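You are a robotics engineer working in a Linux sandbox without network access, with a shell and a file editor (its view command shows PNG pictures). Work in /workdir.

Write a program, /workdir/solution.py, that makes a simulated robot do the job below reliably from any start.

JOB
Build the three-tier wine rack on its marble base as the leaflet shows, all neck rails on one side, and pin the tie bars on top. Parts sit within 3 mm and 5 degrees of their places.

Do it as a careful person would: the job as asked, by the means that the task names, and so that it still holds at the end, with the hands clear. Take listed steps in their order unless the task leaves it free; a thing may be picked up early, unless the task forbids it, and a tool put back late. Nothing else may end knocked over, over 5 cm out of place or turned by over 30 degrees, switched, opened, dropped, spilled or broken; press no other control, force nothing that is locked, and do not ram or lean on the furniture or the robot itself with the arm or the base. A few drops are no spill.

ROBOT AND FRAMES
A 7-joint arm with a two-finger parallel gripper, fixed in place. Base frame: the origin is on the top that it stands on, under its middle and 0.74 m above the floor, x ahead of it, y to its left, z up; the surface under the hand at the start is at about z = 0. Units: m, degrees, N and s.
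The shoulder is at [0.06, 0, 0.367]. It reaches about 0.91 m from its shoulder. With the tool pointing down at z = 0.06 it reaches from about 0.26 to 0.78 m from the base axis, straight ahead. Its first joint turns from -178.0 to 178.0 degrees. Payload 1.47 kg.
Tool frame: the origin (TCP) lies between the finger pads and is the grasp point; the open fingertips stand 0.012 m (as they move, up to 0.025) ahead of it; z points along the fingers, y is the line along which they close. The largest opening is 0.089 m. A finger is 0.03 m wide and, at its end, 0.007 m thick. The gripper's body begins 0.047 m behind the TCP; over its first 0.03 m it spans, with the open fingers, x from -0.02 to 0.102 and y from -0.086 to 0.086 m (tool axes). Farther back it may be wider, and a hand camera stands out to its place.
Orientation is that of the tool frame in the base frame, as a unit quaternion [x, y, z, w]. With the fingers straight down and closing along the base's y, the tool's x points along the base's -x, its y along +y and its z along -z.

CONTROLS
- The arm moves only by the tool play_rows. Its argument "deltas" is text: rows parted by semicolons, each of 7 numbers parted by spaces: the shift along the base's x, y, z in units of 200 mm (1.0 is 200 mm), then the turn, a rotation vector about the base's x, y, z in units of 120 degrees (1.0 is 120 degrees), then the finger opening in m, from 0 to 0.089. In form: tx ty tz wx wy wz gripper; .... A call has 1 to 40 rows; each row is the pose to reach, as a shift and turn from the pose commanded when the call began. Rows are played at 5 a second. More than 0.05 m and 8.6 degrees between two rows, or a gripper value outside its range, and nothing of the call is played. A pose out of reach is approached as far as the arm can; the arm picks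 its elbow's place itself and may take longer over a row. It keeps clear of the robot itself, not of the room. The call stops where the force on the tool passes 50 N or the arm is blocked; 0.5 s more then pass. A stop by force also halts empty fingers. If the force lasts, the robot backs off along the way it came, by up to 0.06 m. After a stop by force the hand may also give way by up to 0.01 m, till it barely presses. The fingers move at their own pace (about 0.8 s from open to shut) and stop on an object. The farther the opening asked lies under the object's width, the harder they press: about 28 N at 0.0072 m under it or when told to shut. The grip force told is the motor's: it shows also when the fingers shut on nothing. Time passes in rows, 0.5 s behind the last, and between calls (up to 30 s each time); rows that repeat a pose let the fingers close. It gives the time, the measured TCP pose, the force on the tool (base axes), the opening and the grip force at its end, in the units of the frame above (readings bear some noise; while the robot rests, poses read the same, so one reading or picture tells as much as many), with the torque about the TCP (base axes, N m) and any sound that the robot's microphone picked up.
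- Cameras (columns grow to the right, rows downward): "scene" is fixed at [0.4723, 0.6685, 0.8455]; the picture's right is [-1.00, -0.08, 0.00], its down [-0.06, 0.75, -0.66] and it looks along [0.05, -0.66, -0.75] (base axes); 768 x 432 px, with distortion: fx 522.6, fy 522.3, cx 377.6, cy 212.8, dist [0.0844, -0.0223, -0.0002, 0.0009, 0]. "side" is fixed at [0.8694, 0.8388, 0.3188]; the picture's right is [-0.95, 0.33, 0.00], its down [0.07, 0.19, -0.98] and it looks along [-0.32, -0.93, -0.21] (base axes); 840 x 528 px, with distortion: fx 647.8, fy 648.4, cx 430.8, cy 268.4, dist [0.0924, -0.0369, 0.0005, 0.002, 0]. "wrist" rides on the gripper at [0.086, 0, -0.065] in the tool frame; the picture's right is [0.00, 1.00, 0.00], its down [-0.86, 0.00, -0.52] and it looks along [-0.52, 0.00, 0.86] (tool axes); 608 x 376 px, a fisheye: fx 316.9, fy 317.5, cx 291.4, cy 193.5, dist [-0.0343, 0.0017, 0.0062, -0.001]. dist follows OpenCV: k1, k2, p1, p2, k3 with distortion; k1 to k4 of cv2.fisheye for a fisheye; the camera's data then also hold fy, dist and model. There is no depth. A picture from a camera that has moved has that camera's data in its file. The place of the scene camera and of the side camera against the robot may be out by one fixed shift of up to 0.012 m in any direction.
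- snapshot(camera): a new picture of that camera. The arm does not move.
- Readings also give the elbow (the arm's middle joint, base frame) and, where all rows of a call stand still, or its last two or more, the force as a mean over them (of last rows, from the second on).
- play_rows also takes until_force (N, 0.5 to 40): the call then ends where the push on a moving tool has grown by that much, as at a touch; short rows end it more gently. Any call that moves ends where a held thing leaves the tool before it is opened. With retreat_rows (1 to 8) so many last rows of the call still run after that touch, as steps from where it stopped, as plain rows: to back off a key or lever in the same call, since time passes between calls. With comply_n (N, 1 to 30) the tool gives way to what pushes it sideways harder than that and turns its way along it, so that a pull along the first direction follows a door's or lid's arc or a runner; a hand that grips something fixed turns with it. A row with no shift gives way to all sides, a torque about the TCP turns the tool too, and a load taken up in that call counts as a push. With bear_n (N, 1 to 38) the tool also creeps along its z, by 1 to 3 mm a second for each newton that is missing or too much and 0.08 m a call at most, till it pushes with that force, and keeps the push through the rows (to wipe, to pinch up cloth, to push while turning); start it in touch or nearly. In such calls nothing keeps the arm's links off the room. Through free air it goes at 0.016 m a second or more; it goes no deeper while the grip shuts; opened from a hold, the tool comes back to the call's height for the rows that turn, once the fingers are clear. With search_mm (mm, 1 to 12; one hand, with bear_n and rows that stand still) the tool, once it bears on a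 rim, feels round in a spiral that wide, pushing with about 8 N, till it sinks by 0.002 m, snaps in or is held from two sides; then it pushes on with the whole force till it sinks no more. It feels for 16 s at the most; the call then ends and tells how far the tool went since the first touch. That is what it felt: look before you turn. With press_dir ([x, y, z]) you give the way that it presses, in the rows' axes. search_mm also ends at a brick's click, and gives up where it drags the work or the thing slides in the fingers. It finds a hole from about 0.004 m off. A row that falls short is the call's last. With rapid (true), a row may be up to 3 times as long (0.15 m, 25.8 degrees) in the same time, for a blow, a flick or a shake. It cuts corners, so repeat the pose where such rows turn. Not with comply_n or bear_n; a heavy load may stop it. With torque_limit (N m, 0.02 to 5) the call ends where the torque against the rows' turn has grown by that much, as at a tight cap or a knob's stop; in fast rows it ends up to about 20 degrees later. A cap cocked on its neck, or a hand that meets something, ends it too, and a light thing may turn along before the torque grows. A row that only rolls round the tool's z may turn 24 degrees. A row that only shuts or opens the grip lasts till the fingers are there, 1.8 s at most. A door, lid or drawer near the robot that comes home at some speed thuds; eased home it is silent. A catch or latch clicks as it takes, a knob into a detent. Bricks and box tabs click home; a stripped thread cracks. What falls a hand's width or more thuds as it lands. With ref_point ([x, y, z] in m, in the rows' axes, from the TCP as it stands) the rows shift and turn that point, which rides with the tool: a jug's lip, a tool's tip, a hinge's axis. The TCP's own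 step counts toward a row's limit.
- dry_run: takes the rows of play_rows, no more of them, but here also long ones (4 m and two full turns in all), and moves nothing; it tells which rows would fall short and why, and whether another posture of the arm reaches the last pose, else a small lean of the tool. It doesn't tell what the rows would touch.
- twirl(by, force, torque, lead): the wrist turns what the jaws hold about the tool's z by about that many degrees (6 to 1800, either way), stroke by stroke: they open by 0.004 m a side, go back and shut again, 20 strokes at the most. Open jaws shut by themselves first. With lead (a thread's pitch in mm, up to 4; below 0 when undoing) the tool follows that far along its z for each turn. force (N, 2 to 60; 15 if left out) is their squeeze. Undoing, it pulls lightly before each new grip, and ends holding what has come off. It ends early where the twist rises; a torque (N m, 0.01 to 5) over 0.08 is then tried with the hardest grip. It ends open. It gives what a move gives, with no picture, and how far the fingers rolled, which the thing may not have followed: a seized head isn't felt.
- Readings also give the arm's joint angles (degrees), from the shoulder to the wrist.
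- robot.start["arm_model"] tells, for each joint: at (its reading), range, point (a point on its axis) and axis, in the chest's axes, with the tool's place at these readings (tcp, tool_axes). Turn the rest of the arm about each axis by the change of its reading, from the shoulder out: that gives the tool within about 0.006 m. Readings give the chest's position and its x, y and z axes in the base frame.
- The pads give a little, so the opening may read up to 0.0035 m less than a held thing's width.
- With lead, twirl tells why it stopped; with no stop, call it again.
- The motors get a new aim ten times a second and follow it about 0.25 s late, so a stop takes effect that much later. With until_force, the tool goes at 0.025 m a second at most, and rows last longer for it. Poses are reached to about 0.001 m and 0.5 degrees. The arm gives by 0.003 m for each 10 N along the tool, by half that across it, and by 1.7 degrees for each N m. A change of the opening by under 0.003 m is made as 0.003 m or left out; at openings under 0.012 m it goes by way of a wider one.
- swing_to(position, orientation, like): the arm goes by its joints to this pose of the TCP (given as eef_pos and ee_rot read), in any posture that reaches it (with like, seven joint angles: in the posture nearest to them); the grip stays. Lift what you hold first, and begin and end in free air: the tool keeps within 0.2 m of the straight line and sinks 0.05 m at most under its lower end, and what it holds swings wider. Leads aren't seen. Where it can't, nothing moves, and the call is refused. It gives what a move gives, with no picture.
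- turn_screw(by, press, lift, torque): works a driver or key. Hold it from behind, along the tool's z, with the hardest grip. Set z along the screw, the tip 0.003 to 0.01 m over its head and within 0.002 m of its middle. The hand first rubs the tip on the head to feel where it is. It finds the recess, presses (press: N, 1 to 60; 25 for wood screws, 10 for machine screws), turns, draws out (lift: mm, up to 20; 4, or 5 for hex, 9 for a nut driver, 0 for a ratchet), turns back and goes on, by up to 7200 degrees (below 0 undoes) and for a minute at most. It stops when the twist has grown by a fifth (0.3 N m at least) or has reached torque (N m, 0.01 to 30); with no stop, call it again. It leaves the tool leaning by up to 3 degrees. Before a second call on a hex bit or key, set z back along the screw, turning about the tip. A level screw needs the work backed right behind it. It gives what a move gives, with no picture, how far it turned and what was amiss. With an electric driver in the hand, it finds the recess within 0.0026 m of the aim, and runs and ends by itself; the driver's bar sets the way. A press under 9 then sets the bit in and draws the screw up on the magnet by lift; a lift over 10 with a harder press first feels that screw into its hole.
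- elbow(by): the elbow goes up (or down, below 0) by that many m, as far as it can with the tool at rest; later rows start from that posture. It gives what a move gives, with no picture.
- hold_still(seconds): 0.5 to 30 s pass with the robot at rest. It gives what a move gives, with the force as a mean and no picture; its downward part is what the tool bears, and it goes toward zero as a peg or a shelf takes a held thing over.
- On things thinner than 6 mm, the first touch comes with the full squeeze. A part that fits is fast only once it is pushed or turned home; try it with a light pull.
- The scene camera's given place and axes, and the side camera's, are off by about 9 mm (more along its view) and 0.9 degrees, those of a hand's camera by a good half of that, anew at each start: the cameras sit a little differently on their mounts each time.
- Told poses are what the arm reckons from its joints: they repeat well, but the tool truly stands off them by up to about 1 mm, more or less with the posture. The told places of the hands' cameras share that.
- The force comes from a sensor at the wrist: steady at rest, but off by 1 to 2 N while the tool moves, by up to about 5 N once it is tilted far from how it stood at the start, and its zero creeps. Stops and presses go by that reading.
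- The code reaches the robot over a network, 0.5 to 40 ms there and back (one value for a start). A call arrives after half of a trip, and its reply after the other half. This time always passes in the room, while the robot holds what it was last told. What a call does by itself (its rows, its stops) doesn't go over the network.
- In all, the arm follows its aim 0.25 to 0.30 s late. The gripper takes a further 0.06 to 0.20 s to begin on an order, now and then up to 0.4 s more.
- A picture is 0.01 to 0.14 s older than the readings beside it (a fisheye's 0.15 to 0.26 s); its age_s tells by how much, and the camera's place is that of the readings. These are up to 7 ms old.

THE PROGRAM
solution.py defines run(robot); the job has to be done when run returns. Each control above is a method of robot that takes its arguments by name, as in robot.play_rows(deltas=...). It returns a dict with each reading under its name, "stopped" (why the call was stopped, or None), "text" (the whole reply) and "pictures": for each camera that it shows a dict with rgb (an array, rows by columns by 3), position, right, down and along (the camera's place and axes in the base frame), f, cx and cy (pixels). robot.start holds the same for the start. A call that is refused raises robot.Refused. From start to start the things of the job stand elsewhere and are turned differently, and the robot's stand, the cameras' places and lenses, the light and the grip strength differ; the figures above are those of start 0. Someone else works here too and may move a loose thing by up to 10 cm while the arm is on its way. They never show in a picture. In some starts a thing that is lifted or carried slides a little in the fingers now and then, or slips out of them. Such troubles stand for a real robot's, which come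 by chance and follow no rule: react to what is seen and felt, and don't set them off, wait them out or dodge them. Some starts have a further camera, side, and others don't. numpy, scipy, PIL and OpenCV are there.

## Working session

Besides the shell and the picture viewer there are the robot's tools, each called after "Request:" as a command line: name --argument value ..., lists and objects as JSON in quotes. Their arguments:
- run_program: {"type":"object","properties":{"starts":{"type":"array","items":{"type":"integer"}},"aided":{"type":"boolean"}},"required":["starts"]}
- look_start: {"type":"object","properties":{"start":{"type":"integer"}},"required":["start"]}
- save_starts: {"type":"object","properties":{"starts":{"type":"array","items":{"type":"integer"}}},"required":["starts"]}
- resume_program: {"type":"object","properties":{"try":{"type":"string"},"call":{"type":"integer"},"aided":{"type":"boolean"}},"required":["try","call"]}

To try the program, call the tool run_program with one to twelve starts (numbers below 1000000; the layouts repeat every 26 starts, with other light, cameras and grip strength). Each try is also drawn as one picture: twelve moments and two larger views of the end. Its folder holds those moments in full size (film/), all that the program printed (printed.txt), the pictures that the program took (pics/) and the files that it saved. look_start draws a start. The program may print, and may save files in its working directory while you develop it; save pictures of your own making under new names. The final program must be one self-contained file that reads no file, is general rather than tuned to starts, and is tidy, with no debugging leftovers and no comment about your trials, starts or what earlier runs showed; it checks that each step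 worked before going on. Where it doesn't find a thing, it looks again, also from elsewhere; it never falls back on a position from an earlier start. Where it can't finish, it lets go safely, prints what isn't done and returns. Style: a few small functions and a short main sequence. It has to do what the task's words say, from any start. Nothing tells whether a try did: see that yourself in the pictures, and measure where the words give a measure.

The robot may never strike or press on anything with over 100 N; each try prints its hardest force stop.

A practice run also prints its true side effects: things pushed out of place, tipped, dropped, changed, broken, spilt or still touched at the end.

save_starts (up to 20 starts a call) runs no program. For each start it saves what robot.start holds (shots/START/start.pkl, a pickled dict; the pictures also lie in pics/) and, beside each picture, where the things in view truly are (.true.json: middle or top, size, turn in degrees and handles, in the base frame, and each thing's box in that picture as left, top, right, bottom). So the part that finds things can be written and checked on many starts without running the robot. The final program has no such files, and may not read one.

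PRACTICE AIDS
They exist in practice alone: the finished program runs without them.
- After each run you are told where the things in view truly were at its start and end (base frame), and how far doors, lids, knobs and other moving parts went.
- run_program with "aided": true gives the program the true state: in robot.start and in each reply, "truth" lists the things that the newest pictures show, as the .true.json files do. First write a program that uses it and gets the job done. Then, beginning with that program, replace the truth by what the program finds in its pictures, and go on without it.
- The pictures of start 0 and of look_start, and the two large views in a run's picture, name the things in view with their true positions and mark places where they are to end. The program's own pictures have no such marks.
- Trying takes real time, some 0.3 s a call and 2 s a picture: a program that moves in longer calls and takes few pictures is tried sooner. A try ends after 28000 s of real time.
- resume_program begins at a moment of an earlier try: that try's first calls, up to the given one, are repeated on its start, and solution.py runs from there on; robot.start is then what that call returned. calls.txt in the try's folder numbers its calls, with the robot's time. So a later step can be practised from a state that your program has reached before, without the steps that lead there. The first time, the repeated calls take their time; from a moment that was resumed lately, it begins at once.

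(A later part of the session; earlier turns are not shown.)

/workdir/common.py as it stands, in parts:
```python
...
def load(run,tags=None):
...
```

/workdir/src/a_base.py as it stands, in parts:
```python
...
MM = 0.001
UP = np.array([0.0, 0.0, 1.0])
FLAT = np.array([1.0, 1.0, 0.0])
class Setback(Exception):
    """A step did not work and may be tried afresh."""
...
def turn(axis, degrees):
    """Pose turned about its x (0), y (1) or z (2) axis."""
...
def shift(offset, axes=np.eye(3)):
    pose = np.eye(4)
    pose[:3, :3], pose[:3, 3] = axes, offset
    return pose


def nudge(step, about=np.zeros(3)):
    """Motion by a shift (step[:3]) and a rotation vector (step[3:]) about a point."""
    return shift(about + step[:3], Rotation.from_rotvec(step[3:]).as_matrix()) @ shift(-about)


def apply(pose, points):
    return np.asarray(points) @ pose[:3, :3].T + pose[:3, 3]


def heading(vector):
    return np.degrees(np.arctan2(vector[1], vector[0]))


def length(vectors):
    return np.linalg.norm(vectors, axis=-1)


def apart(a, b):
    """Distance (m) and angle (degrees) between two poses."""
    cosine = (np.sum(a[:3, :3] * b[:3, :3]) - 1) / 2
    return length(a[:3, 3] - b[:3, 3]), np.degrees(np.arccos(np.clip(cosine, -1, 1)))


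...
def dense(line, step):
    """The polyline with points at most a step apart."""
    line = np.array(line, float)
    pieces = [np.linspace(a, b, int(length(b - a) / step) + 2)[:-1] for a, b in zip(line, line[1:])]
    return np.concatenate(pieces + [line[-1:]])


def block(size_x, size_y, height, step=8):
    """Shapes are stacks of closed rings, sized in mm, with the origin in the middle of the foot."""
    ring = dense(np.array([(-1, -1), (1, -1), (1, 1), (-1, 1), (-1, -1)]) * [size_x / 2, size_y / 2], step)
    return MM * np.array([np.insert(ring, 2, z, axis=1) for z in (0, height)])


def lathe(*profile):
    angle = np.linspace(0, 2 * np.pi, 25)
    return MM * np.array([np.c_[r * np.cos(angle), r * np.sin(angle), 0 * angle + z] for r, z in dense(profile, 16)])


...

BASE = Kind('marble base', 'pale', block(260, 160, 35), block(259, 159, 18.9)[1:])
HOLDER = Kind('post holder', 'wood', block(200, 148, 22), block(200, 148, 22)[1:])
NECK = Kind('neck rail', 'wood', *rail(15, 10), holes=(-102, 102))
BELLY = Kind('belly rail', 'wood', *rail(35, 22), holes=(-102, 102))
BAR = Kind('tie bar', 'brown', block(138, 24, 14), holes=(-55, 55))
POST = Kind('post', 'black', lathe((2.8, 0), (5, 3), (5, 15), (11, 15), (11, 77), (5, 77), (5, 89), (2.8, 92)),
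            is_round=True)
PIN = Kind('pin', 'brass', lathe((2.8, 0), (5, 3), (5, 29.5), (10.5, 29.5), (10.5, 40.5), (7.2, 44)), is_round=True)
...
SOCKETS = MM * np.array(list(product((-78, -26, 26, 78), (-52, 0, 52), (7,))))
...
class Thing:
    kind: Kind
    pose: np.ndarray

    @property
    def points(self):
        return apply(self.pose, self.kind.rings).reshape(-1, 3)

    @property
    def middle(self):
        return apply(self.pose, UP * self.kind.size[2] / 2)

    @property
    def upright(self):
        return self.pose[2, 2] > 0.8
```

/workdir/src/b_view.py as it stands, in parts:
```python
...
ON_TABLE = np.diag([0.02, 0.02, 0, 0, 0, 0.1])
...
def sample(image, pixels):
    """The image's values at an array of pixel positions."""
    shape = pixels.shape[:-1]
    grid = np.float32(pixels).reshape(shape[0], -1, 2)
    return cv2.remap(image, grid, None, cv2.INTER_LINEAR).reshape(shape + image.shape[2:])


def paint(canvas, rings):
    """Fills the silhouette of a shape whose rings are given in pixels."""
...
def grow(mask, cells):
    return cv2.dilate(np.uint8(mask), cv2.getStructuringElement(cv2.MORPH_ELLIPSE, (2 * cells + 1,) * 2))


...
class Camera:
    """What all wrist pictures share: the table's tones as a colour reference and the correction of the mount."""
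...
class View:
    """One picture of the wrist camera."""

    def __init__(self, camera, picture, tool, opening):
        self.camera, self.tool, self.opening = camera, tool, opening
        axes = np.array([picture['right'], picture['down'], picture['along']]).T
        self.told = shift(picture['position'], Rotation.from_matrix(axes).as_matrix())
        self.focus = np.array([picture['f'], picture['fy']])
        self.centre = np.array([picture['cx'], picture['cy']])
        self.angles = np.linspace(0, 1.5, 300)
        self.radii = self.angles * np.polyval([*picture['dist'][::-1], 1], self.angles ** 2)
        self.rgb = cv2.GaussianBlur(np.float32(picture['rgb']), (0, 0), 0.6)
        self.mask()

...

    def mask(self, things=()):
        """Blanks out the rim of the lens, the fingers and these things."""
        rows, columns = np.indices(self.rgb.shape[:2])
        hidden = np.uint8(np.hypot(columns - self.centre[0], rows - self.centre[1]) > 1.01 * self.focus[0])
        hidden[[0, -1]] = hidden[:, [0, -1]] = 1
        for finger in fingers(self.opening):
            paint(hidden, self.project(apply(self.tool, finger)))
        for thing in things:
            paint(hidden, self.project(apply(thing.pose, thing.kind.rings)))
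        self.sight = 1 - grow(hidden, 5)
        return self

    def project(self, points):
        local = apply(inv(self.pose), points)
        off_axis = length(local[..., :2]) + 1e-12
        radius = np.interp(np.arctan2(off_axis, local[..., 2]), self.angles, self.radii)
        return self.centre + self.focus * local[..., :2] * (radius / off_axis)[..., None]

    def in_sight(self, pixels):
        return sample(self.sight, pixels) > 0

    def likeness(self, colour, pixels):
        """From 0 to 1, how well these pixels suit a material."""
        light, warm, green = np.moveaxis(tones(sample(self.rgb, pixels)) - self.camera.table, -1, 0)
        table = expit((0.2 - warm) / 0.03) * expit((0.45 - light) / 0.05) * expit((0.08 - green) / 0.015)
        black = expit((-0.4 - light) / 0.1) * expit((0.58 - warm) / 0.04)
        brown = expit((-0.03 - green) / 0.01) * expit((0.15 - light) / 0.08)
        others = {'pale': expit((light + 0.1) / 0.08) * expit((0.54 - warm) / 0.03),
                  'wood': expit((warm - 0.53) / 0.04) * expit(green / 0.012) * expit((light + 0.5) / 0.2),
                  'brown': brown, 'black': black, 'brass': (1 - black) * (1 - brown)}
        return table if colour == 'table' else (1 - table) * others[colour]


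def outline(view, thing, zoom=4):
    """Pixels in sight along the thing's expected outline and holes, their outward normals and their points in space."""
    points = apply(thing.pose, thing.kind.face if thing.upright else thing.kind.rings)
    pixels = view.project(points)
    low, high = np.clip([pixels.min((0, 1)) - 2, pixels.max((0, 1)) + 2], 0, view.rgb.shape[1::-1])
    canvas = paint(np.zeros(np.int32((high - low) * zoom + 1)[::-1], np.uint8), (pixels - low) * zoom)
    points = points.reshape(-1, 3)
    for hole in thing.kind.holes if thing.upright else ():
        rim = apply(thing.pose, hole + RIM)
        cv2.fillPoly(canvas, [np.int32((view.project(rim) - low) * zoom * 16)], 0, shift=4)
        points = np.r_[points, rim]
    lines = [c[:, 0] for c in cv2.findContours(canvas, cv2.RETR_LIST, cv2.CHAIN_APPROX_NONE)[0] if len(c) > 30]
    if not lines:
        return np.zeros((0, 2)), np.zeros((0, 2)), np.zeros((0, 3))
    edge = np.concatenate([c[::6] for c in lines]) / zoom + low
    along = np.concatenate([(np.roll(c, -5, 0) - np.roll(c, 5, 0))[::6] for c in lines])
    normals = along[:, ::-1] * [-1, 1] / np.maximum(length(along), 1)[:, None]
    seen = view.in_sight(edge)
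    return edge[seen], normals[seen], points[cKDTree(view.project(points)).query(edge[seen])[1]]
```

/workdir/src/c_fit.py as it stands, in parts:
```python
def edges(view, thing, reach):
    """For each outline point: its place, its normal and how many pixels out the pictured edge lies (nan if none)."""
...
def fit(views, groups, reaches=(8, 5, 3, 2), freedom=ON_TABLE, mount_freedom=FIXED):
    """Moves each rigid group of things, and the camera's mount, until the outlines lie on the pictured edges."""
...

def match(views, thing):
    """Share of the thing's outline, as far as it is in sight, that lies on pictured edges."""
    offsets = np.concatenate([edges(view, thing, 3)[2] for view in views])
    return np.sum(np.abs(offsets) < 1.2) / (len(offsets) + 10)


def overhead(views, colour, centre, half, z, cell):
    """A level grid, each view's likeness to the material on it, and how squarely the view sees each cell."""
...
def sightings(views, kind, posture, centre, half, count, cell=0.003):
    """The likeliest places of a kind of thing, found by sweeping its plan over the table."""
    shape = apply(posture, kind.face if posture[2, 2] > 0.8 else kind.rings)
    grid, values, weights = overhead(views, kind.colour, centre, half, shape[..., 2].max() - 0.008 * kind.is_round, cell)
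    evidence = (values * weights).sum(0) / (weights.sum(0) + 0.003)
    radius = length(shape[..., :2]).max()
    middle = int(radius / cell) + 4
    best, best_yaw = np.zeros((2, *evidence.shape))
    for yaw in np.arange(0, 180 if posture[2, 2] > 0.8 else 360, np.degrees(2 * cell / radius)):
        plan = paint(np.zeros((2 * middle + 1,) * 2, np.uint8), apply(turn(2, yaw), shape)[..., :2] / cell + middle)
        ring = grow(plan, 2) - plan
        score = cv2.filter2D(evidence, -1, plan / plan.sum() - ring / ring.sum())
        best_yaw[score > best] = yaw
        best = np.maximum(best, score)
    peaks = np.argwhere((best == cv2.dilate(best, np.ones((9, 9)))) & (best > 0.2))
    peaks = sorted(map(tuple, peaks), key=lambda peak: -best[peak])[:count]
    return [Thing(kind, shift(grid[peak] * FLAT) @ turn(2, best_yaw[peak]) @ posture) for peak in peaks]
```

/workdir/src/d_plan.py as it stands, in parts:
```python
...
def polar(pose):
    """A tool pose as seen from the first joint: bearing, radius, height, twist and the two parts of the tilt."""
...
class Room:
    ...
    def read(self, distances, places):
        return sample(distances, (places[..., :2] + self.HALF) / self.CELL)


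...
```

View /workdir/v/a.png

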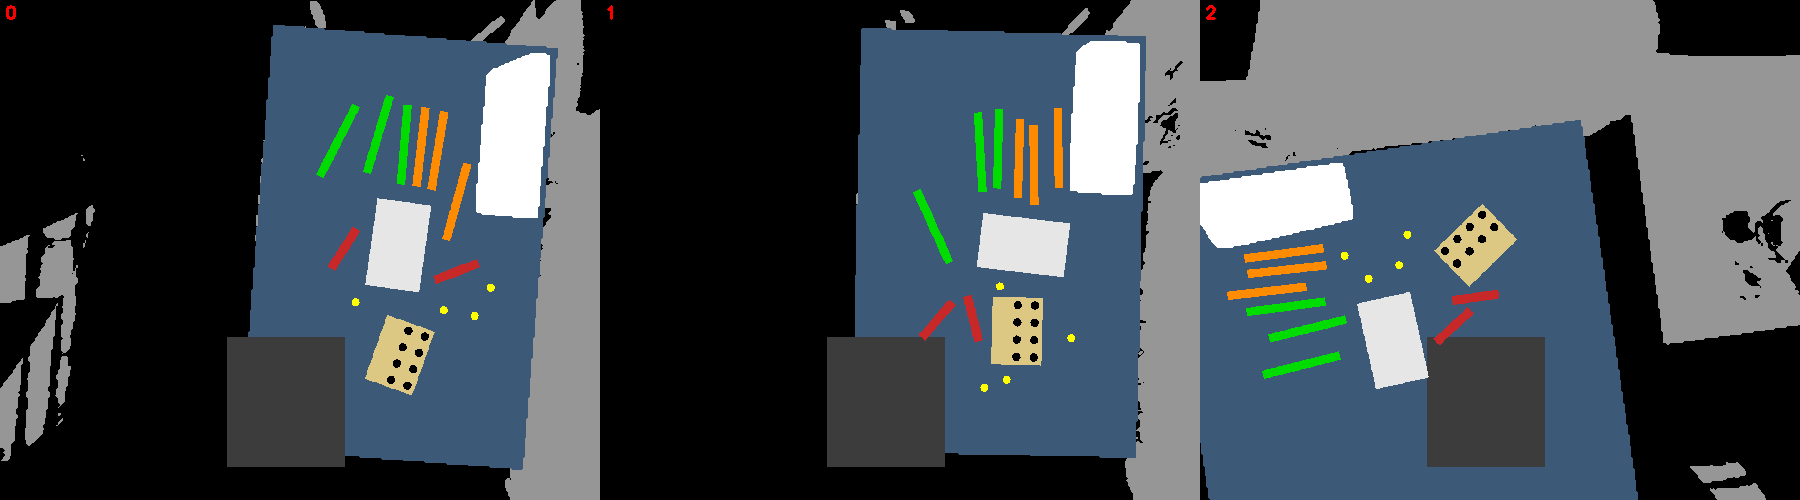

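View /workdir/v/top0.png

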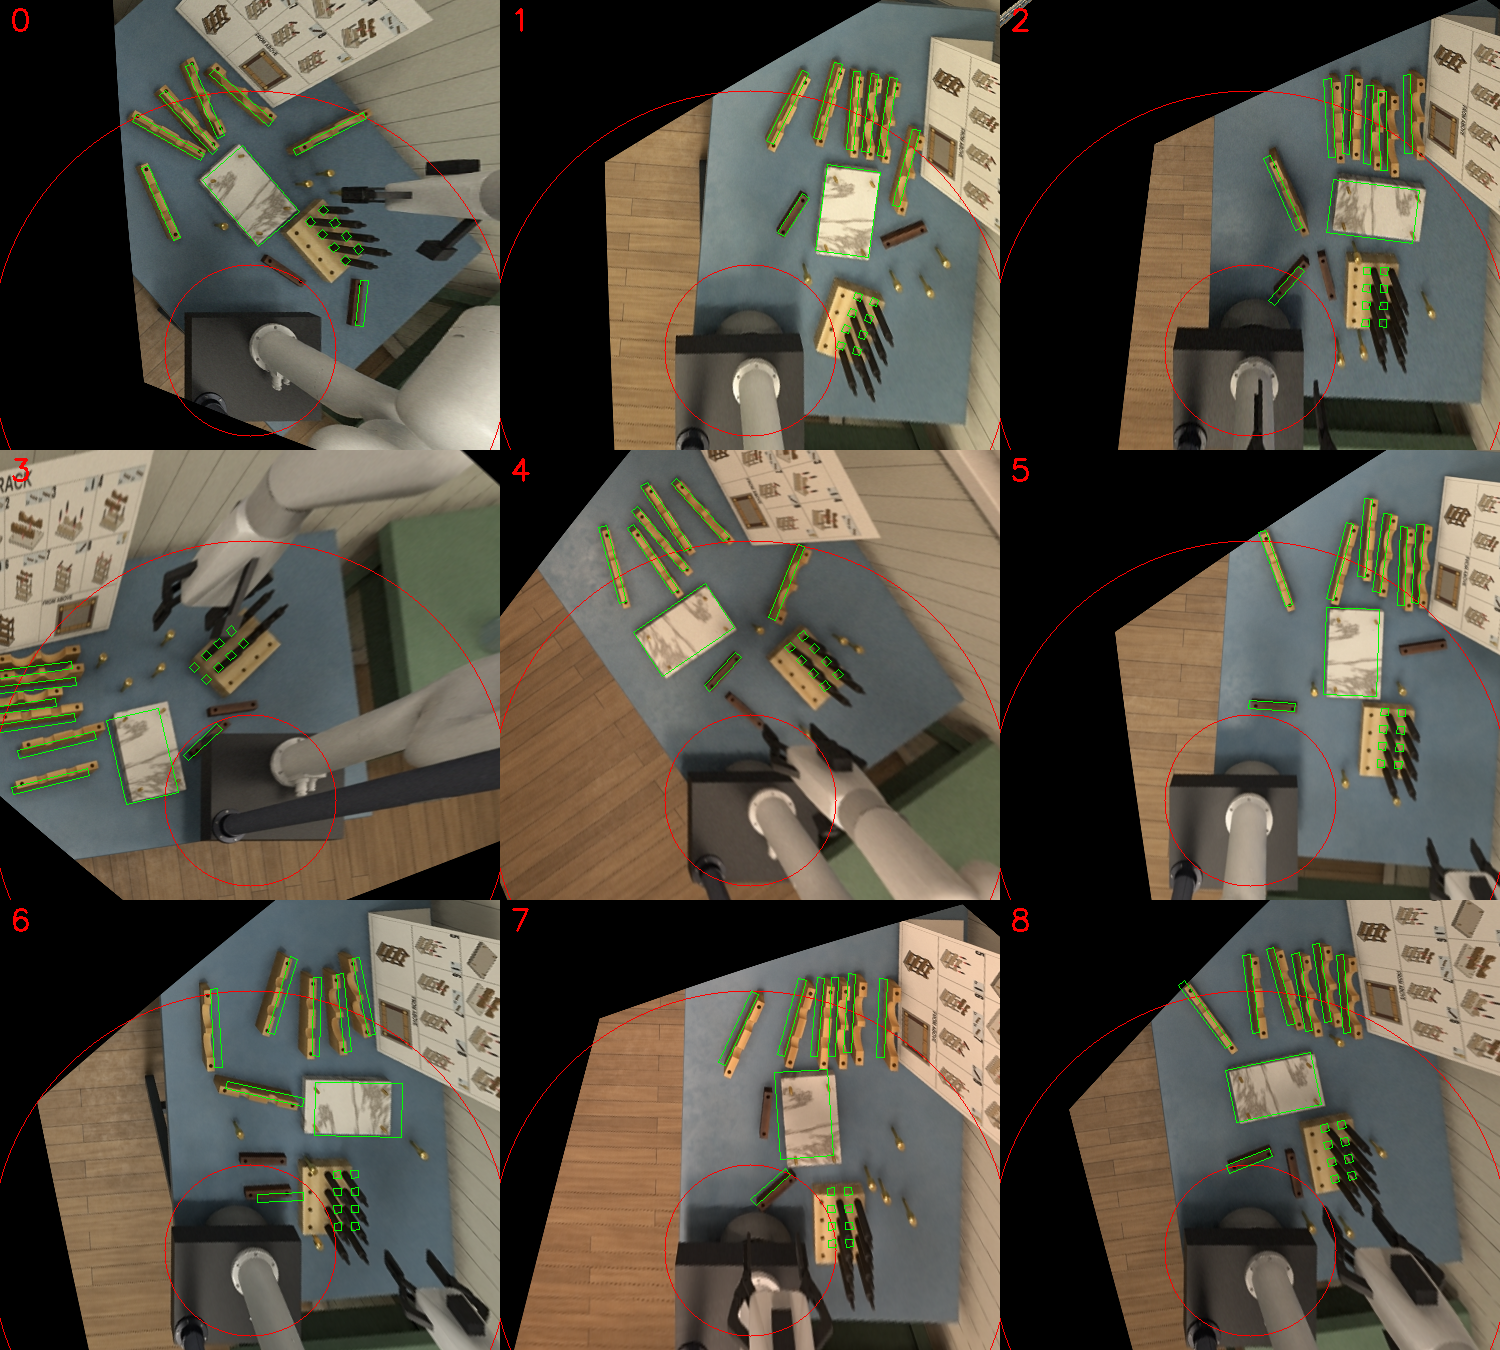

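```bash
cd /workdir && python3 - <<'E'
import pickle,numpy as np
L=pickle.load(open('runs/009_start105/log.pkl','rb'))
for t,r in L[:8]:
    if 'wrist' in r.get('pictures',{}): print(t,{k:v for k,v in r['pictures']['wrist'].items() if k!='rgb'}, [k for k in r])
    else: print(t,{k:v for k,v in r.items() if k not in('aim','truth','text')})
E
python3 - <<'E'
import os; os.chdir('/workdir')
exec(''.join(open(f).read() for f in('src/a_base.py','src/b_view.py','src/c_fit.py','src/d_plan.py','src/e_scene.py','common.py')))
ims=[]
for s in range(26):
    d=pickle.load(open(f'shots/{s}/start.pkl','rb')); p=d['pictures']['wrist']; c=Camera(p)
    T=shift(d['eef_pos'],Rotation.from_quat(d['ee_rot']).as_matrix())
    v=View(c,p,T,0.089); px=np.dstack(np.indices((376,608))[::-1]); l=v.likeness('table',px)
    print(s,np.round(c.table,2),'%.2f'%l.mean(),np.round(polar(T)[:4],2),d['joint angles'])
E
```

```text
start {'position': array([ 0.0316, -0.3956,  0.4001]), 'right': array([1.1e-03, 1.0e+00, 7.0e-04]), 'down': array([ 0.8564, -0.0013,  0.5165]), 'along': array([ 0.5165,  0.    , -0.8564]), 'f': 316.9, 'cx': 291.4, 'cy': 193.5, 'fy': 317.5, 'dist': array([-0.0343,  0.0017,  0.0062, -0.001 ]), 'model': 'fisheye', 'age_s': 0.21} ['stopped', 'text', 'clock', 'eef_pos', 'ee_rot', 'contact_force', 'torque', 'opening', 'gripper_force', 'joint angles', 'elbow', 'chest position', 'chest axes', 'truth', 'pictures', 'arm_model']
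move {'stopped': None, 'clock': 5.4, 'eef_pos': [0.1179, -0.4057, 0.3602], 'ee_rot': [0.756, -0.655, 0.0, 0.001], 'contact_force': [0.0, 0.4, 0.1], 'torque': [-0.06, 0.0, -0.01], 'opening': 0.0889, 'gripper_force': 0.2, 'joint angles': [-73.6, -12.7, -7.6, 124.8, -1.9, 67.8, 1.5], 'elbow': [0.0489, 0.0111, 0.6641], "joints allow a turn about the tool's z of": [180.0, -180.0], 'chest position': [-0.0001, 0.0001, 0.3668], 'chest axes': [[1.0, 0.0, 0.0], [0.0, 1.0, 0.0], [0.0, 0.0, 1.0]], 'pictures': {}}
elbow {'stopped': None, 'clock': 6.2, 'eef_pos': [0.1177, -0.4056, 0.3601], 'ee_rot': [0.755, -0.655, 0.0, 0.001], 'contact_force': [-0.1, 0.4, 0.1], 'torque': [-0.05, -0.02, 0.0], 'opening': 0.0889, 'gripper_force': 0.0, 'joint angles': [-73.6, -12.7, -7.6, 124.8, -1.9, 67.8, 1.6], 'elbow': [0.0489, 0.0111, 0.6641], 'out of reach, approached as far as the arm can': 'row 1', 'chest position': [-0.0001, 0.0001, 0.3668], 'chest axes': [[1.0, 0.0, 0.0], [0.0, 1.0, 0.0], [0.0, 0.0, 1.0]], 'pictures': {}}
move {'stopped': None, 'clock': 8.8, 'eef_pos': [-0.1474, -0.3412, 0.3784], 'ee_rot': [-0.487, 0.867, -0.052, -0.089], 'contact_force': [0.3, 0.1, 0.5], 'mean force': [-0.16, 0.27, 0.42], 'torque': [0.0, 0.03, 0.0], 'opening': 0.0889, 'gripper_force': 0.0, 'joint angles': [-95.8, -26.5, -22.0, 135.3, -12.3, 58.1, 10.1], 'elbow': [0.0491, 0.0888, 0.6511], "joints allow a turn about the tool's z of": [180.0, -40.0], 'chest position': [-0.0001, 0.0001, 0.3668], 'chest axes': [[1.0, 0.0, 0.0], [0.0, 1.0, 0.0], [0.0, 0.0, 1.0]], 'pictures': {}}
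elbow {'stopped': None, 'clock': 9.6, 'eef_pos': [-0.1473, -0.3412, 0.3784], 'ee_rot': [-0.487, 0.867, -0.052, -0.089], 'contact_force': [0.4, 0.0, 0.4], 'torque': [0.0, 0.04, 0.0], 'opening': 0.0889, 'gripper_force': 0.0, 'joint angles': [-95.8, -26.5, -22.0, 135.3, -12.3, 58.1, 10.1], 'elbow': [0.0491, 0.0888, 0.6511], 'out of reach, approached as far as the arm can': 'row 1', 'chest position': [-0.0001, 0.0001, 0.3668], 'chest axes': [[1.0, 0.0, 0.0], [0.0, 1.0, 0.0], [0.0, 0.0, 1.0]], 'pictures': {}}
move {'stopped': None, 'clock': 10.8, 'eef_pos': [-0.1473, -0.3412, 0.3784], 'ee_rot': [-0.487, 0.867, -0.052, -0.089], 'contact_force': [0.2, 0.2, 0.4], 'mean force': [0.26, 0.07, 0.42], 'torque': [-0.02, 0.03, 0.0], 'opening': 0.0889, 'gripper_force': 0.0, 'joint angles': [-95.8, -26.5, -22.0, 135.3, -12.3, 58.1, 10.1], 'elbow': [0.0491, 0.0888, 0.6511], "joints allow a turn about the tool's z of": [180.0, -40.0], 'chest position': [-0.0001, 0.0001, 0.3668], 'chest axes': [[1.0, 0.0, 0.0], [0.0, 1.0, 0.0], [0.0, 0.0, 1.0]], 'pictures': {}}
ring1 {'position': array([-0.1834, -0.4011,  0.4571]), 'right': array([-0.8534,  0.5213, -0.0013]), 'down': array([0.4916, 0.8056, 0.3307]), 'along': array([ 0.1733,  0.2815, -0.9438]), 'f': 316.9, 'cx': 291.4, 'cy': 193.5, 'fy': 317.5, 'dist': array([-0.0343,  0.0017,  0.0062, -0.001 ]), 'model': 'fisheye', 'age_s': 0.205} ['stopped', 'text', 'taken', 'truth', 'pictures']
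move {'stopped': None, 'clock': 12.9, 'eef_pos': [0.0543, -0.3993, 0.3785], 'ee_rot': [-0.698, 0.709, -0.073, -0.075], 'contact_force': [0.4, 0.2, 0.4], 'mean force': [0.43, 0.09, 0.34], 'torque': [-0.01, 0.05, 0.0], 'opening': 0.0889, 'gripper_force': 0.1, 'joint angles': [-79.5, -24.9, -9.9, 135.6, -5.5, 57.1, 4.5], 'elbow': [0.037, 0.0729, 0.6549], "joints allow a turn about the tool's z of": [220.0, -220.0], 'chest position': [-0.0001, 0.0001, 0.3668], 'chest axes': [[1.0, 0.0, 0.0], [0.0, 1.0, 0.0], [0.0, 0.0, 1.0]], 'pictures': {}}
0 [ 4.65 -0.18  0.06] 0.46 [  -3.57    0.4     0.3  -176.32] [85.3, 60.0, -109.9, 128.4, 54.8, 85.5, 132.9]
1 [ 4.92 -0.09  0.05] 0.46 [ -63.84    0.47    0.35 -116.16] [-64.0, -1.2, 0.2, 115.1, 0.0, 66.0, 116.2]
2 [ 4.74 -0.09  0.04] 0.43 [  -8.63    0.4     0.31 -171.26] [-96.4, -52.6, 69.0, 127.5, 48.5, 81.7, 131.9]
3 [ 4.84 -0.2   0.04] 0.46 [ 68.03   0.48   0.31 112.08] [62.3, 3.1, 5.7, 116.2, -0.4, 60.6, -111.9]
4 [ 4.78 -0.14  0.03] 0.46 [ 14.8    0.4    0.33 165.08] [92.9, -36.9, -65.9, 127.8, -35.1, 72.9, -136.1]
5 [ 4.77 -0.13  0.04] 0.55 [ -78.59    0.47    0.24 -101.29] [-73.8, 6.8, -4.8, 123.6, 0.6, 49.7, 100.9]
6 [ 4.67 -0.18  0.04] 0.54 [ -49.22    0.36    0.25 -130.66] [-54.7, -15.0, 5.4, 145.2, 1.7, 49.7, 129.3]
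7 [ 4.82 -0.09  0.02] 0.47 [  -2.55    0.4     0.26 -177.57] [81.1, -38.9, -76.3, 134.4, -42.7, 64.0, -149.4]
8 [ 4.72 -0.14  0.02] 0.47 [  -7.75    0.4     0.29 -172.36] [-95.4, -52.2, 71.6, 130.0, 50.0, 78.4, 132.6]
9 [ 4.75 -0.23  0.03] 0.49 [  3.8    0.4    0.28 176.09] [79.5, -29.9, -69.6, 133.6, -32.0, 61.8, -150.8]
10 [ 4.88 -0.2   0.03] 0.49 [ -52.65    0.46    0.27 -127.35] [-51.5, 2.6, -1.2, 123.6, 0.0, 53.7, 127.3]
11 [ 4.8  -0.21  0.05] 0.45 [  -5.16    0.4     0.26 -174.84] [79.8, -43.0, -75.7, 133.5, -45.7, 67.6, -149.7]
12 [ 4.82 -0.14  0.03] 0.45 [ -73.19    0.51    0.25 -106.81] [-68.3, 11.9, -5.2, 115.1, 1.4, 53.0, 105.8]
13 [ 4.75 -0.09  0.05] 0.50 [ -45.65    0.49    0.28 -134.35] [-41.2, 6.3, -4.6, 116.8, 0.6, 56.9, 133.9]
14 [ 4.79 -0.1   0.  ] 0.58 [-102.25    0.41    0.28  -77.64] [-106.5, -8.0, 4.1, 134.1, 0.7, 53.9, 77.1]
15 [ 4.71 -0.2   0.06] 0.53 [ -26.5     0.48    0.25 -153.5 ] [-21.6, 6.9, -5.0, 121.6, 0.8, 51.5, 153.0]
16 [ 4.7  -0.08  0.05] 0.48 [ -56.44    0.36    0.31 -123.56] [-60.8, -20.5, 4.1, 140.7, 1.7, 59.9, 122.1]
17 [ 4.67 -0.13  0.03] 0.47 [ -28.02    0.41    0.33 -152.1 ] [-50.5, -12.5, 21.0, 128.4, 5.0, 63.4, 147.9]
18 [ 4.78 -0.12  0.02] 0.50 [  3.78   0.4    0.28 176.22] [79.1, -29.6, -69.3, 133.5, -31.6, 61.8, -151.1]
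19 [ 4.69 -0.11  0.04] 0.46 [ -40.9     0.42    0.32 -139.22] [-48.3, -8.8, 7.1, 127.5, 1.3, 61.2, 138.1]
20 [ 4.98 -0.2   0.03] 0.43 [ 27.29   0.38   0.33 152.71] [72.7, -22.5, -40.8, 132.7, -16.0, 65.6, -139.1]
21 [ 4.84 -0.19  0.02] 0.48 [ -75.46    0.43    0.29 -104.54] [-78.6, -5.5, 3.1, 129.2, 0.4, 56.3, 104.2]
22 [ 4.8  -0.19  0.04] 0.47 [ 25.39   0.48   0.25 154.72] [0.4, 8.2, 25.7, 122.1, -4.6, 50.5, -151.3]
23 [ 4.6  -0.24  0.06] 0.48 [ 75.38   0.49   0.32 104.62] [69.6, 4.5, 6.0, 112.8, -0.5, 62.7, -104.3]
24 [ 4.78 -0.17  0.03] 0.47 [ -54.54    0.48    0.31 -125.34] [-54.7, 2.1, 0.1, 116.7, 0.0, 61.2, 125.4]
25 [ 4.59 -0.1   0.06] 0.44 [  -9.79    0.48    0.26 -170.09] [66.3, 48.8, -91.4, 118.2, 52.0, 72.8, 133.4]
```

```bash
cd /workdir && cp -r src src_v0 && python3 - <<'E'
import re
def sub(f,a,b,n=1):
    s=open(f).read(); assert s.count(a)>=1,(f,a); open(f,'w').write(s.replace(a,b))
A,B,C,D,E_='src/a_base.py','src/b_view.py','src/c_fit.py','src/d_plan.py','src/e_scene.py'
sub(A,"block(260, 160, 35)","block(260, 160, 20)")
sub(A,'''    @property
    def upright(self):
        return self.pose[2, 2] > 0.8
''','''    @property
    def upright(self):
        return self.pose[2, 2] > 0.8

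    @property
    def figure(self):
        """The shape that pictures are compared with, in the thing's own frame."""
        return self.kind.face if self.upright else self.kind.rings
''')
sub(B,'''    """One picture of the wrist camera."""

    def __init__(self, camera, picture, tool, opening):
        self.camera, self.tool, self.opening = camera, tool, opening
''','''    """One picture of the wrist camera; its crowd are the things that may hide each other in it."""

    def __init__(self, camera, picture, tool, opening):
        self.camera, self.tool, self.opening, self.crowd = camera, tool, opening, []
''')
sub(B,'''    def mask(self, things=()):
        """Blanks out the rim of the lens, the fingers and these things."""''','''    def mask(self):
        """Blanks out the rim of the lens and the fingers."""''')
sub(B,'''        for thing in things:
            paint(hidden, self.project(apply(thing.pose, thing.kind.rings)))
        self.sight = 1 - grow(hidden, 5)
        return self
''','''        self.sight = 1 - grow(hidden, 5)
''')
sub(B,'''    def likeness(self, colour''','''    def unhidden(self, points, thing):
        """Which of the thing's points do not lie behind the box of another one."""
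        clear = np.ones(len(points), bool)
        for other in set(self.crowd) - {thing}:
            start = (points - other.middle) @ other.pose[:3, :3]
            way = (self.told[:3, 3] - points) @ other.pose[:3, :3] + 1e-9
            middle, half = -start / way, np.abs(other.kind.size / 2 / way)
            clear &= (middle - half).max(1, initial=0) > (middle + half).min(1, initial=1)
        return clear

    def likeness(self, colour''')
sub(B,"points = apply(thing.pose, thing.kind.face if thing.upright else thing.kind.rings)","points = apply(thing.pose, thing.figure)")
sub(B,'''    seen = view.in_sight(edge)
    return edge[seen], normals[seen], points[cKDTree(view.project(points)).query(edge[seen])[1]]
''','''    points = points[cKDTree(view.project(points)).query(edge)[1]]
    seen = view.in_sight(edge) & view.unhidden(points, thing)
    return edge[seen], normals[seen], points[seen]
''')
sub(C,'''def match(views, thing):
    """Share of the thing's outline, as far as it is in sight, that lies on pictured edges."""
    offsets = np.concatenate([edges(view, thing, 3)[2] for view in views])
    return np.sum(np.abs(offsets) < 1.2) / (len(offsets) + 10)
''','''def match(views, thing, trust=0):
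    """Share of the thing's outline that lies on pictured edges; it tends to the trust where little is in sight."""
    offsets = np.concatenate([edges(view, thing, 3)[2] for view in views])
    return (np.sum(np.abs(offsets) < 1.2) + 10 * trust) / (len(offsets) + 10)


def is_gone(view, thing):
    """Whether the view shows bare table where the thing ought to be."""
    half = UP * thing.kind.size / 2
    pixels = view.project(apply(thing.pose, half + (thing.figure - half) * (1 - 0.012 / thing.kind.size)))
    seen = view.in_sight(pixels)
    return np.sum(view.likeness('table', pixels)[seen] > 0.5) > 0.22 * seen.sum() + 0.04 * seen.size
''')
sub(C,"shape = apply(posture, kind.face if posture[2, 2] > 0.8 else kind.rings)","shape = apply(posture, Thing(kind, posture).figure)")
sub(A,"for r, z in dense(profile, 16)","for r, z in dense(profile, 12)")
E
cat > src/d_plan.py <<'E'
# ---------------------------------------------------------------- reach and clearance

SHOULDER = np.array([0.06, 0.0, 0.367])
UPPER_ARM, FOREARM, HAND, WRIST_OFFSET = 0.298, 0.351, 0.247, 0.076
FINGERTIP, WIDE_OPEN = 0.025, 0.089
DOWN = turn(0, 180)
PLATE = (-0.08, 0.0425, 1, 0, 0.217, 0.175, 0, 0.066, 0.102)  # the robot's own, as boxes like those of footprint()
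PEDESTAL = (0, 0, 1, 0, 0, 0, 0.135, -1, 0.015)
LEAFLET_LEAN, LEAFLET_TOP = 0.42, 0.29


def polar(pose):
    """A tool pose as seen from the first joint: bearing, radius, height, twist and the two parts of the tilt."""
    offset = pose[:3, 3] - SHOULDER
    axes = (turn(2, -heading(offset)) @ pose)[:3, :3]
    tilt = np.array([axes[1, 2], -axes[0, 2], 0])
    tilt *= np.arctan2(length(tilt), -axes[2, 2]) / (length(tilt) + 1e-12)
    twist = heading([axes[0, 0] - axes[1, 1], axes[1, 0] + axes[0, 1]])
    return np.array([heading(offset), length(offset[:2]), pose[2, 3], twist, *tilt[:2]])


def from_polar(bearing, radius, z, twist, tilt_x=0.0, tilt_y=0.0):
    place = nudge(np.array([radius, 0, z, tilt_x, tilt_y, 0]))
    return shift(SHOULDER * FLAT) @ turn(2, bearing) @ place @ turn(2, twist) @ DOWN


def sweep(start, end, step=0.04):
    """Poses round the first joint from one polar pose to another, close enough together to be rows."""
    change = np.abs(end - start)
    way = np.hypot(np.radians(change[0]) * max(start[1], end[1]), length(change[1:3]))
    tilting = np.degrees(length(change[4:])) + change[3] * max(length(start[4:]), length(end[4:]))
    rotation = np.hypot(np.sum((end - start)[[0, 3]]), tilting) + 0.2 * tilting
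    return [from_polar(*q) for q in np.linspace(start, end, int(max(way / step, rotation / 7.8)) + 2)[1:]]


def route(poses, step=0.04):
    """Rows through these poses."""
    return [row for a, b in zip(poses, poses[1:]) for row in sweep(polar(a), polar(b), step)]


def wrist(pose):
    flange = pose[:3, 3] - HAND * pose[:3, 2]
    inward = pose[:3, :2] @ ((SHOULDER - flange) @ pose[:3, :2])
    return flange + WRIST_OFFSET * inward / length(inward)


def strain(pose):
    """A cost for how awkward a pose is for the arm; infinite where it is out of reach."""
    span, (bearing, _, _, twist, _, _) = length(wrist(pose) - SHOULDER), polar(pose)
    if not (0.148 < span < 0.641 and abs(twist) < 140 and -150 < bearing < 125 and pose[2, 2] < -0.62):
        return np.inf
    return 15 * max(span - 0.61, 0) + 8 * max(0.21 - span, 0) + 0.2 * (twist / 90) ** 2


def at_ease(pose):
    """The pose drawn in or out until the arm can swing round there."""
    outward = turn(2, polar(pose)[0])[:3, 0]
    for _ in range(4):
        arm = wrist(pose) - SHOULDER
        pose = shift(outward * (max(0.25 - arm @ outward, 0) - max(length(arm) - 0.62, 0))) @ pose
    return pose


@cache
def hand_balls(opening):
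    """The hand as balls (x, y, z, radius) in the tool frame."""
    pads = [(x * MM, y, z, max(-z - 0.015, 0) / 12)
            for finger in fingers(opening) for _, y, z in finger[:, :2].reshape(-1, 3) for x in (-15, -7, 0, 7, 15)]
    camera = product((45, 68, 90), (-30, 0, 30), (-62, -90), (19,))
    body = product((0,), (-22, 0, 22), (-92, -125), (43,))
    neck = product((0,), (0,), (-160, -200, -240), (50,))
    return np.r_[pads, MM * np.array([*camera, *body, *neck])]


def arm_balls(pose, opening):
    """Hand and forearm as balls in the base frame, with the elbow up."""
    centre, hand = wrist(pose), hand_balls(round(opening, 3))
    span = length(SHOULDER - centre)
    back = (SHOULDER - centre) / span
    rise = (UP - back * back[2]) / length(UP - back * back[2])
    angle = np.arccos(np.clip((FOREARM ** 2 + span ** 2 - UPPER_ARM ** 2) / (2 * FOREARM * span), -1, 1))
    forearm = [(*centre + far * (back * np.cos(angle) + rise * np.sin(angle)), 0.075) for far in (0, 0.06, 0.12, 0.2)]
    return np.r_[np.c_[apply(pose, hand[:, :3]), hand[:, 3]], forearm]


def footprint(thing):
    """An upright box round a thing: x, y, cosine, sine, half length, half width, rounding, bottom, top."""
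    points = thing.points
    middle, size, angle = cv2.minAreaRect(np.float32(points[:, :2]))
    rounding = min(size) / 2 * (thing.kind.is_round and thing.upright)
    return *middle, *turn(2, angle)[:2, 0], *(np.array(size) / 2 - rounding), rounding, -1, points[:, 2].max()


def largest_patch(mask):
    """The outline of the largest solid patch of a map."""
    solid = cv2.morphologyEx(np.uint8(mask), cv2.MORPH_OPEN, np.ones((3, 3)))
    lines = cv2.findContours(solid, cv2.RETR_EXTERNAL, cv2.CHAIN_APPROX_SIMPLE)[0]
    return max(lines, key=cv2.contourArea, default=np.zeros((1, 1, 2), np.int32))


class Room:
    """Maps of the distances to the table's edge, to whatever is not bare table, to the wall and to the leaflet."""
    HALF, CELL = 1.3, 0.005

    def __init__(self, views, base):
        grid, table, weights = overhead(views, 'table', np.zeros(2), self.HALF, 0, self.CELL)
        pale = overhead(views, 'pale', np.zeros(2), self.HALF, 0, self.CELL)[1]
        bare = np.uint8(((table > 0.5) & (weights > 0.004)).any(0))
        corners = cv2.boxPoints(cv2.minAreaRect(largest_patch(bare)))
        top = cv2.fillConvexPoly(0 * bare, np.int32(corners), 1) > 0
        on_base = (np.abs(apply(inv(base.pose), grid)) < BASE.size / 2 + 0.02).all(-1)
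        tall = ((pale * weights).sum(0) > 0.3 * weights.sum(0) + 0.001) & (bare == 0) & ~on_base
        leaflet = largest_patch(tall & (grow(~top, 4) == 0))
        across = min(corners[1] - corners[0], corners[2] - corners[1], key=length)
        self.lean = LEAFLET_LEAN * across / length(across) * np.sign(across @ (leaflet.mean((0, 1)) - corners.mean(0)))
        self.edge, self.clutter = self.distances(~top), self.distances(bare == 0)
        self.wall = self.distances(tall & ~top & (length(grid) > 0.45))
        self.leaflet = self.distances(cv2.fillConvexPoly(0 * bare, cv2.convexHull(leaflet), 1) > 0)

    def distances(self, mask):
        return (cv2.distanceTransform(np.uint8(~mask), cv2.DIST_L2, 5) - 0.5) * np.float32(self.CELL)

    def read(self, distances, places):
        return sample(distances, (places[..., :2] + self.HALF) / self.CELL)


class Obstacles:
    """What the arm and its load have to stay clear of."""

    def __init__(self, room, things):
        self.room, self.boxes = room, np.array([PLATE, PEDESTAL, *map(footprint, things)])

    def distance(self, points):
        x, y, cosine, sine, half_length, half_width, rounding, bottom, top = self.boxes.T
        dx, dy, z, room = points[:, :1] - x, points[:, 1:2] - y, points[:, 2:3], self.room
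        flat = np.hypot(np.maximum(np.abs(dx * cosine + dy * sine) - half_length, 0),
                        np.maximum(np.abs(dy * cosine - dx * sine) - half_width, 0))
        boxes = np.hypot(np.maximum(flat - rounding, 0), np.maximum(np.maximum(z - top, bottom - z), 0)).min(1)
        leaflet = np.maximum(room.read(room.leaflet, points[:, :2] - z * room.lean), z[:, 0] - LEAFLET_TOP)
        wall = room.read(room.wall, points) - 0.01 - 0.1 * z[:, 0]
        return np.min([boxes, leaflet - 0.004, wall, z[:, 0] + 0.005 * (z[:, 0] > 0.0015)], 0)

    def clearance(self, pose, opening, load=np.zeros((0, 3))):
        """How near the arm comes to anything, with the points of a load in the tool frame."""
        balls = np.r_[arm_balls(pose, opening), np.insert(apply(pose, load), 3, 0, axis=1)]
        return np.min(self.distance(balls) - balls[:, 3])


def transit(start, end, obstacles, opening, load):
    """Rows of the lowest way from one pose to another that keeps well clear of the obstacles."""
    def climb(pose, height):
        rise = max(height - pose[2, 3], 0)
        steps = [shift(share * rise * UP) @ pose for share in (0, 0.25, 0.5, 0.75, 1)]
        return [pose, [pose, *(step for step in steps if strain(step) < np.inf)][-1], at_ease(steps[-1])]

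    lowest, best_cost, best = min(start[2, 3], end[2, 3]), np.inf, None
    for height in np.arange(lowest, 0.55, 0.025):
        if height < best_cost:
            corners = climb(start, height) + climb(end, height)[::-1]
            gaps = np.array([obstacles.clearance(row, opening, load) for row in [start] + route(corners, 0.02)])
            cost = height + 5 * np.sum(np.maximum(0.025 - gaps[np.abs(np.diff(gaps, prepend=0)) > 1e-6], 0))
            if cost < best_cost and gaps.min() > min(0.005, gaps[0] - 0.001, gaps[-1] - 0.001):
                best_cost, best = cost, corners
    if best is None:
        raise Setback('there is no clear way')
    return route(best)


# ---------------------------------------------------------------- grasps

LIFT, HOVER, RELEASE = 0.1, 0.045, 0.012
PITCHES = (0, -10, 10, -20, 20, -30, 30, -45, 45)
ASIDES = [np.zeros(3)] + [far * turn(2, angle)[:3, 0] for far in (0.04, 0.08) for angle in range(-120, 121, 40)]


@dataclass
class Plan:
    cost: float
    grip: np.ndarray  # the tool in the thing's frame
    opening: float
    aside: np.ndarray  # how far the hand swerves on its way in and out


def width(kind, grip):
    """How wide a part is between the jaws."""
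    return kind.size[2 if abs(grip[2, 1]) > 0.7 else 1]


def rolled(kind, degrees):
    """A part turned about the x axis through its middle."""
    return shift(UP * kind.size / 2) @ turn(0, degrees) @ shift(-UP * kind.size / 2)


@cache
def spins(kind):
    """The turns that leave a kind of part looking the same."""
    turns = [turn(2, angle) for angle in range(0, 360, 15 if kind.is_round else 180)]
    return turns + [spin @ rolled(kind, 180) for spin in turns if kind in (POST, BAR)]


@cache
def grips(kind):
    """Ways to hold a kind of part as (cost, distance from its middle, tool in the part's frame), cheapest first."""
    if kind.is_round:
        spots = {POST: ((0, 57, 0), (0, 66, 0)), PIN: ((0, 37, 0), (-6, 37, 0), (6, 37, 0))}[kind]
    else:
        x, _, z = kind.face[-1 if kind is BAR else ...].reshape(-1, 3).T / MM
        places = [side * far for far in (0, 10, 20, 35, 50, 70, 85, 100) for side in (1, -1) if far < x.max() - 15]
        spots = [(place, z[np.abs(x - place) < 16].mean() - (7 if kind is BAR else 10), 0) for place in places[1:]]
        spots += [(0, z.max() / 2, roll) for roll in (90, 180)]
    ways = [(0.015 * (abs(pitch) + abs(x) + roll) + 3 / (depth + 4), abs(x) * MM,
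             rolled(kind, roll) @ shift([x * MM, 0, z * MM]) @ DOWN @ turn(1, pitch) @ shift(UP * (depth * MM - FINGERTIP)))
            for (x, z, roll), pitch, depth in product(spots, PITCHES, (-1.5, 2, 5, 9, 17))]
    return sorted(ways, key=lambda way: way[0])


def crowding(clearance):
    return np.inf if clearance < 0.0018 else 250 * max(0.007 - clearance, 0)


def way_out(thing, pose, aside):
    """The hand's corner poses from a grasp up into free air."""
    swerve = [shift(0.022 * UP) @ pose, shift(0.035 * UP + aside) @ pose] if aside.any() else []
    return [pose, *swerve, shift(max(LIFT, thing.points[:, 2].max() + 0.05 - pose[2, 3]) * UP + aside) @ pose]


def best_pick(thing, grip, others, everything):
    """The best plan to take a thing with this grip or a like one, or None."""
    options = []
    for like in (spin @ grip for spin in spins(thing.kind)):
        pose = thing.pose @ like
        if abs(pose[2, 1]) < 0.13 and pose[2, 2] < 0 and strain(pose) < np.inf:
            options += [(strain(pose) + crowding(min(everything.clearance(pose, opening), 0.004 + spare / 5)), like, opening)
                        for spare in (0.015, 0.01, 0.006) for opening in [width(thing.kind, grip) + spare]]
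    for cost, like, opening in sorted((o for o in options if o[0] < np.inf), key=lambda o: o[0])[:6]:
        pose = thing.pose @ like
        for aside in ASIDES:
            if all(strain(step) < np.inf and everything.clearance(step, opening) > 0.0015
                   and others.distance(thing.points + (step - pose)[:3, 3]).min() > 0.003
                   for step in route(way_out(thing, pose, aside), 0.025) if step[2, 3] > pose[2, 3] + 0.0195):
                return Plan(cost + 5 * length(aside), like, opening, aside)
    return None


def best_place(kind, goal, grip, others):
    """(cost, pose of the part) of the best way to set a part down at a goal with this grip."""
    options = [(np.inf, None)]
    for spin in spins(kind):
        pose = goal @ spin @ grip
        cost = max(strain(pose), strain(shift(HOVER * UP) @ pose)) if pose[2, 2] < 0 else np.inf
        if cost < np.inf:
            options.append((cost + crowding(others.clearance(pose, width(kind, grip) + RELEASE)) / 8, goal @ spin))
    return min(options, key=lambda option: option[0])


def plan_move(room, thing, goal, others, off_centre=1.0, bound=np.inf):
    """The cheapest plan that takes a thing to a goal without touching the others, or None."""
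    around, everything, best = Obstacles(room, others), Obstacles(room, [*others, thing]), None
    for cost, distance, grip in grips(thing.kind):
        plan = distance <= off_centre and cost < bound and best_pick(thing, grip, around, everything)
        if plan and cost + plan.cost < bound:
            plan.cost += cost + best_place(thing.kind, goal, grip, around)[0]
            if plan.cost < bound:
                best, bound = plan, plan.cost
    return best


E
cat > src/e_scene.py <<'E'
# ---------------------------------------------------------------- what is where

NEEDED = {HOLDER: 1, NECK: 3, BELLY: 3, BAR: 2, POST: 8, PIN: 4}
GOOD_MATCH = {BASE: 0.55, HOLDER: 0.6, NECK: 0.72, BELLY: 0.72, BAR: 0.6, POST: 0.5, PIN: 0.6}
MOUNT_FREEDOM = np.diag([0.01, 0.01, 0.01, 0.02, 0.02, 0.02])
WHOLE_TABLE = np.array([0.3, 0, 0]), 0.9
OFF_CENTRE, AWKWARD = 0.025, 1.6
STANDING = np.eye(4)


def leaflet_order():
    """The parts in the order of building, each with its pose on the base."""
    corners, parts = list(product((-102, 102), (55, -55))), []
    for z in (20, 122, 224):
        parts += [(NECK, 0, 55, z), (BELLY, 0, -55, z)] + [(POST, x, y, z + 25) for x, y in corners if z < 224]
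    parts += [(BAR, x, 0, 264) for x in (-102, 102)] + [(PIN, x, y, 248.5) for x, y in corners]
    return [(kind, shift(MM * np.array(place)) @ turn(2, 90 * (kind is BAR))) for kind, *place in parts]


SLOTS = leaflet_order()


def resting(kind, turned):
    """The pose of a part turned like this, resting on the table with its middle over the origin."""
    thing = Thing(kind, turned)
    return shift(-thing.middle * FLAT - thing.points[:, 2].min() * UP) @ turned


def fallen_postures(kind):
    turns = {HOLDER: [], POST: [turn(1, 90)], PIN: [turn(1, 78), DOWN], BAR: [turn(0, 90)]}
    return [resting(kind, turned) for turned in turns.get(kind, [turn(0, 90), DOWN])]


class Scene:
    """The base, the parts built on it, and the things that stand loose."""

    def __init__(self, views):
        self.built, self.loose = [], []
        found = sightings(views, BASE, STANDING, *WHOLE_TABLE, 1, 0.006)
        if not found:
            raise Setback('the marble base is not in sight')
        self.base = found[0]
        self.calibrate(views, (16, 12, 8, 5, 3, 2, 2))
        self.room = Room(views, self.base)

    def calibrate(self, views, reaches):
        """Fits the camera's mount together with all known things."""
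        fit(views, [[thing] for thing in self.others()], reaches, mount_freedom=MOUNT_FREEDOM)
        for view in views:
            view.mask()

    def others(self, thing=None):
        return [other for other in (self.base, *self.built, *self.loose) if other is not thing]

    def spare(self, kind):
        return [thing for thing in self.loose if thing.kind is kind]

    def missing(self, kind):
        return NEEDED[kind] - sum(thing.kind is kind for thing in self.others())

    def rack(self):
        """The parts of the finished rack."""
        return [Thing(kind, self.base.pose @ pose) for kind, pose in SLOTS]

    def free_sockets(self):
        places = [holder.pose @ shift(socket) for holder in self.spare(HOLDER) for socket in SOCKETS]
        return [place for place in places if all(apart(place, thing.pose)[0] > 0.02 for thing in self.loose)]

    def is_vacant(self, thing):
        """Whether no known thing takes up the same space."""
        core = (thing.points + 3 * thing.middle) / 4
        return not any((np.abs(apply(inv(other.pose), core) - UP * other.kind.size / 2) < other.kind.size / 2)
                       .all(1).mean() > 0.5 for other in self.others())

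    def take_stock(self, views, centre, half, held=None):
        """Forgets what these views contradict and searches them for whatever is not accounted for."""
        for view in views:
            view.crowd = self.others()
        if any(is_gone(view, self.base) for view in views):
            self.follow_base(views)
        for thing in [thing for thing in self.loose if thing is not held]:
            fit(views, [[thing]], (3, 2), ON_TABLE / 10)
            if match(views, thing, trust=1) < 0.8 * GOOD_MATCH[thing.kind]:
                self.loose.remove(thing)
        for fallen, kind in product((False, True), NEEDED):
            if self.missing(kind):
                found = [Thing(kind, place) for place in self.free_sockets() if kind.is_round and not fallen]
                for posture in fallen_postures(kind) if fallen else [STANDING] * (kind is not POST):
                    found += sightings(views, kind, posture, centre, half, 9 if half > 0.5 else 5)
                found = [thing for thing in found if self.room.read(self.room.edge, thing.middle[None])[0] > 0]
                self.adopt(views, [thing for thing in found if self.is_vacant(thing)])

    def follow_base(self, views):
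        """Finds the base where it has been moved to, with all that stands on it."""
        for found in sightings(views, BASE, STANDING, self.base.middle, 0.3, 1, 0.004):
            pose = min((found.pose @ spin for spin in spins(BASE)), key=lambda like: apart(like, self.base.pose)[1])
            for thing in (*self.built, self.base):
                thing.pose = pose @ inv(self.base.pose) @ thing.pose
            fit(views, [[self.base, *self.built]], (16, 12, 8, 5, 3, 2))

    def adopt(self, views, guesses):
        """Fits the guesses to the views and keeps the convincing ones, best first."""
        for view in views:
            view.crowd = self.others()
        for thing in guesses:
            fit(views, [[thing]])
        for score, thing in sorted(((match(views, thing), thing) for thing in guesses), key=lambda pair: -pair[0]):
            twin = {NECK: BELLY, BELLY: NECK}.get(thing.kind)
            if score > GOOD_MATCH[thing.kind] and self.missing(thing.kind) and self.is_vacant(thing):
                if not twin or score > match(views, Thing(twin, thing.pose)):
                    self.loose.append(thing)

    def cost_later(self, thing):
        """How awkward the thing would be to build in as the last of its kind."""
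        last = max(k for k, (kind, _) in enumerate(SLOTS) if kind is thing.kind)
        *rack, goal = self.rack()[:last + 1]
        left = [other for other in self.loose if other.kind in (HOLDER, *(kind for kind, _ in SLOTS[last + 1:]))]
        plan = plan_move(self.room, thing, goal.pose, [self.base, *rack, *left], OFF_CENTRE, AWKWARD)
        return plan.cost if plan else AWKWARD

    def parking_places(self, thing, posture):
        """Places with room all round to set a thing down in this posture, the best first."""
        obstacles, shape = Obstacles(self.room, self.others(thing) + self.rack()), Thing(thing.kind, posture).points[::5]
        rated = []
        for bearing, radius, yaw in product(range(-126, 109, 6), np.arange(0.33, 0.64, 0.05), (0, 60, 120)):
            place = from_polar(bearing, radius, 0, yaw) @ DOWN
            points = apply(place, shape) * FLAT + 0.1 * UP
            gap = min(self.room.read(self.room.clutter, points).min(), self.room.read(self.room.edge, points).min() / 2,
                      obstacles.distance(points).min() / 2, obstacles.on_table(points).min(), 0.05)
            if gap > 0.015:
                rated.append((length(place[:3, 3] - thing.middle) + abs(radius - 0.45) - 20 * gap, place @ posture))
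        return [place for _, place in sorted(rated, key=lambda pair: pair[0])[:12]]

    def plan_parking(self, thing):
        """(plan, place) that brings a thing to where it is easier to take; a fallen rail goes by way of its end."""
        kind, others = thing.kind, self.others(thing)
        places = self.parking_places(thing, STANDING) * (kind is not POST) + self.free_sockets() * kind.is_round
        places = [place for place in places if self.cost_later(Thing(kind, place)) < AWKWARD]
        if not (thing.upright or kind.is_round):
            places += self.parking_places(thing, resting(kind, turn(1, 90)))
        plans = ((plan_move(self.room, thing, place, others), place) for place in places)
        return next((pair for pair in plans if pair[0]), (None, None))


E
```

```text
(no output)
```

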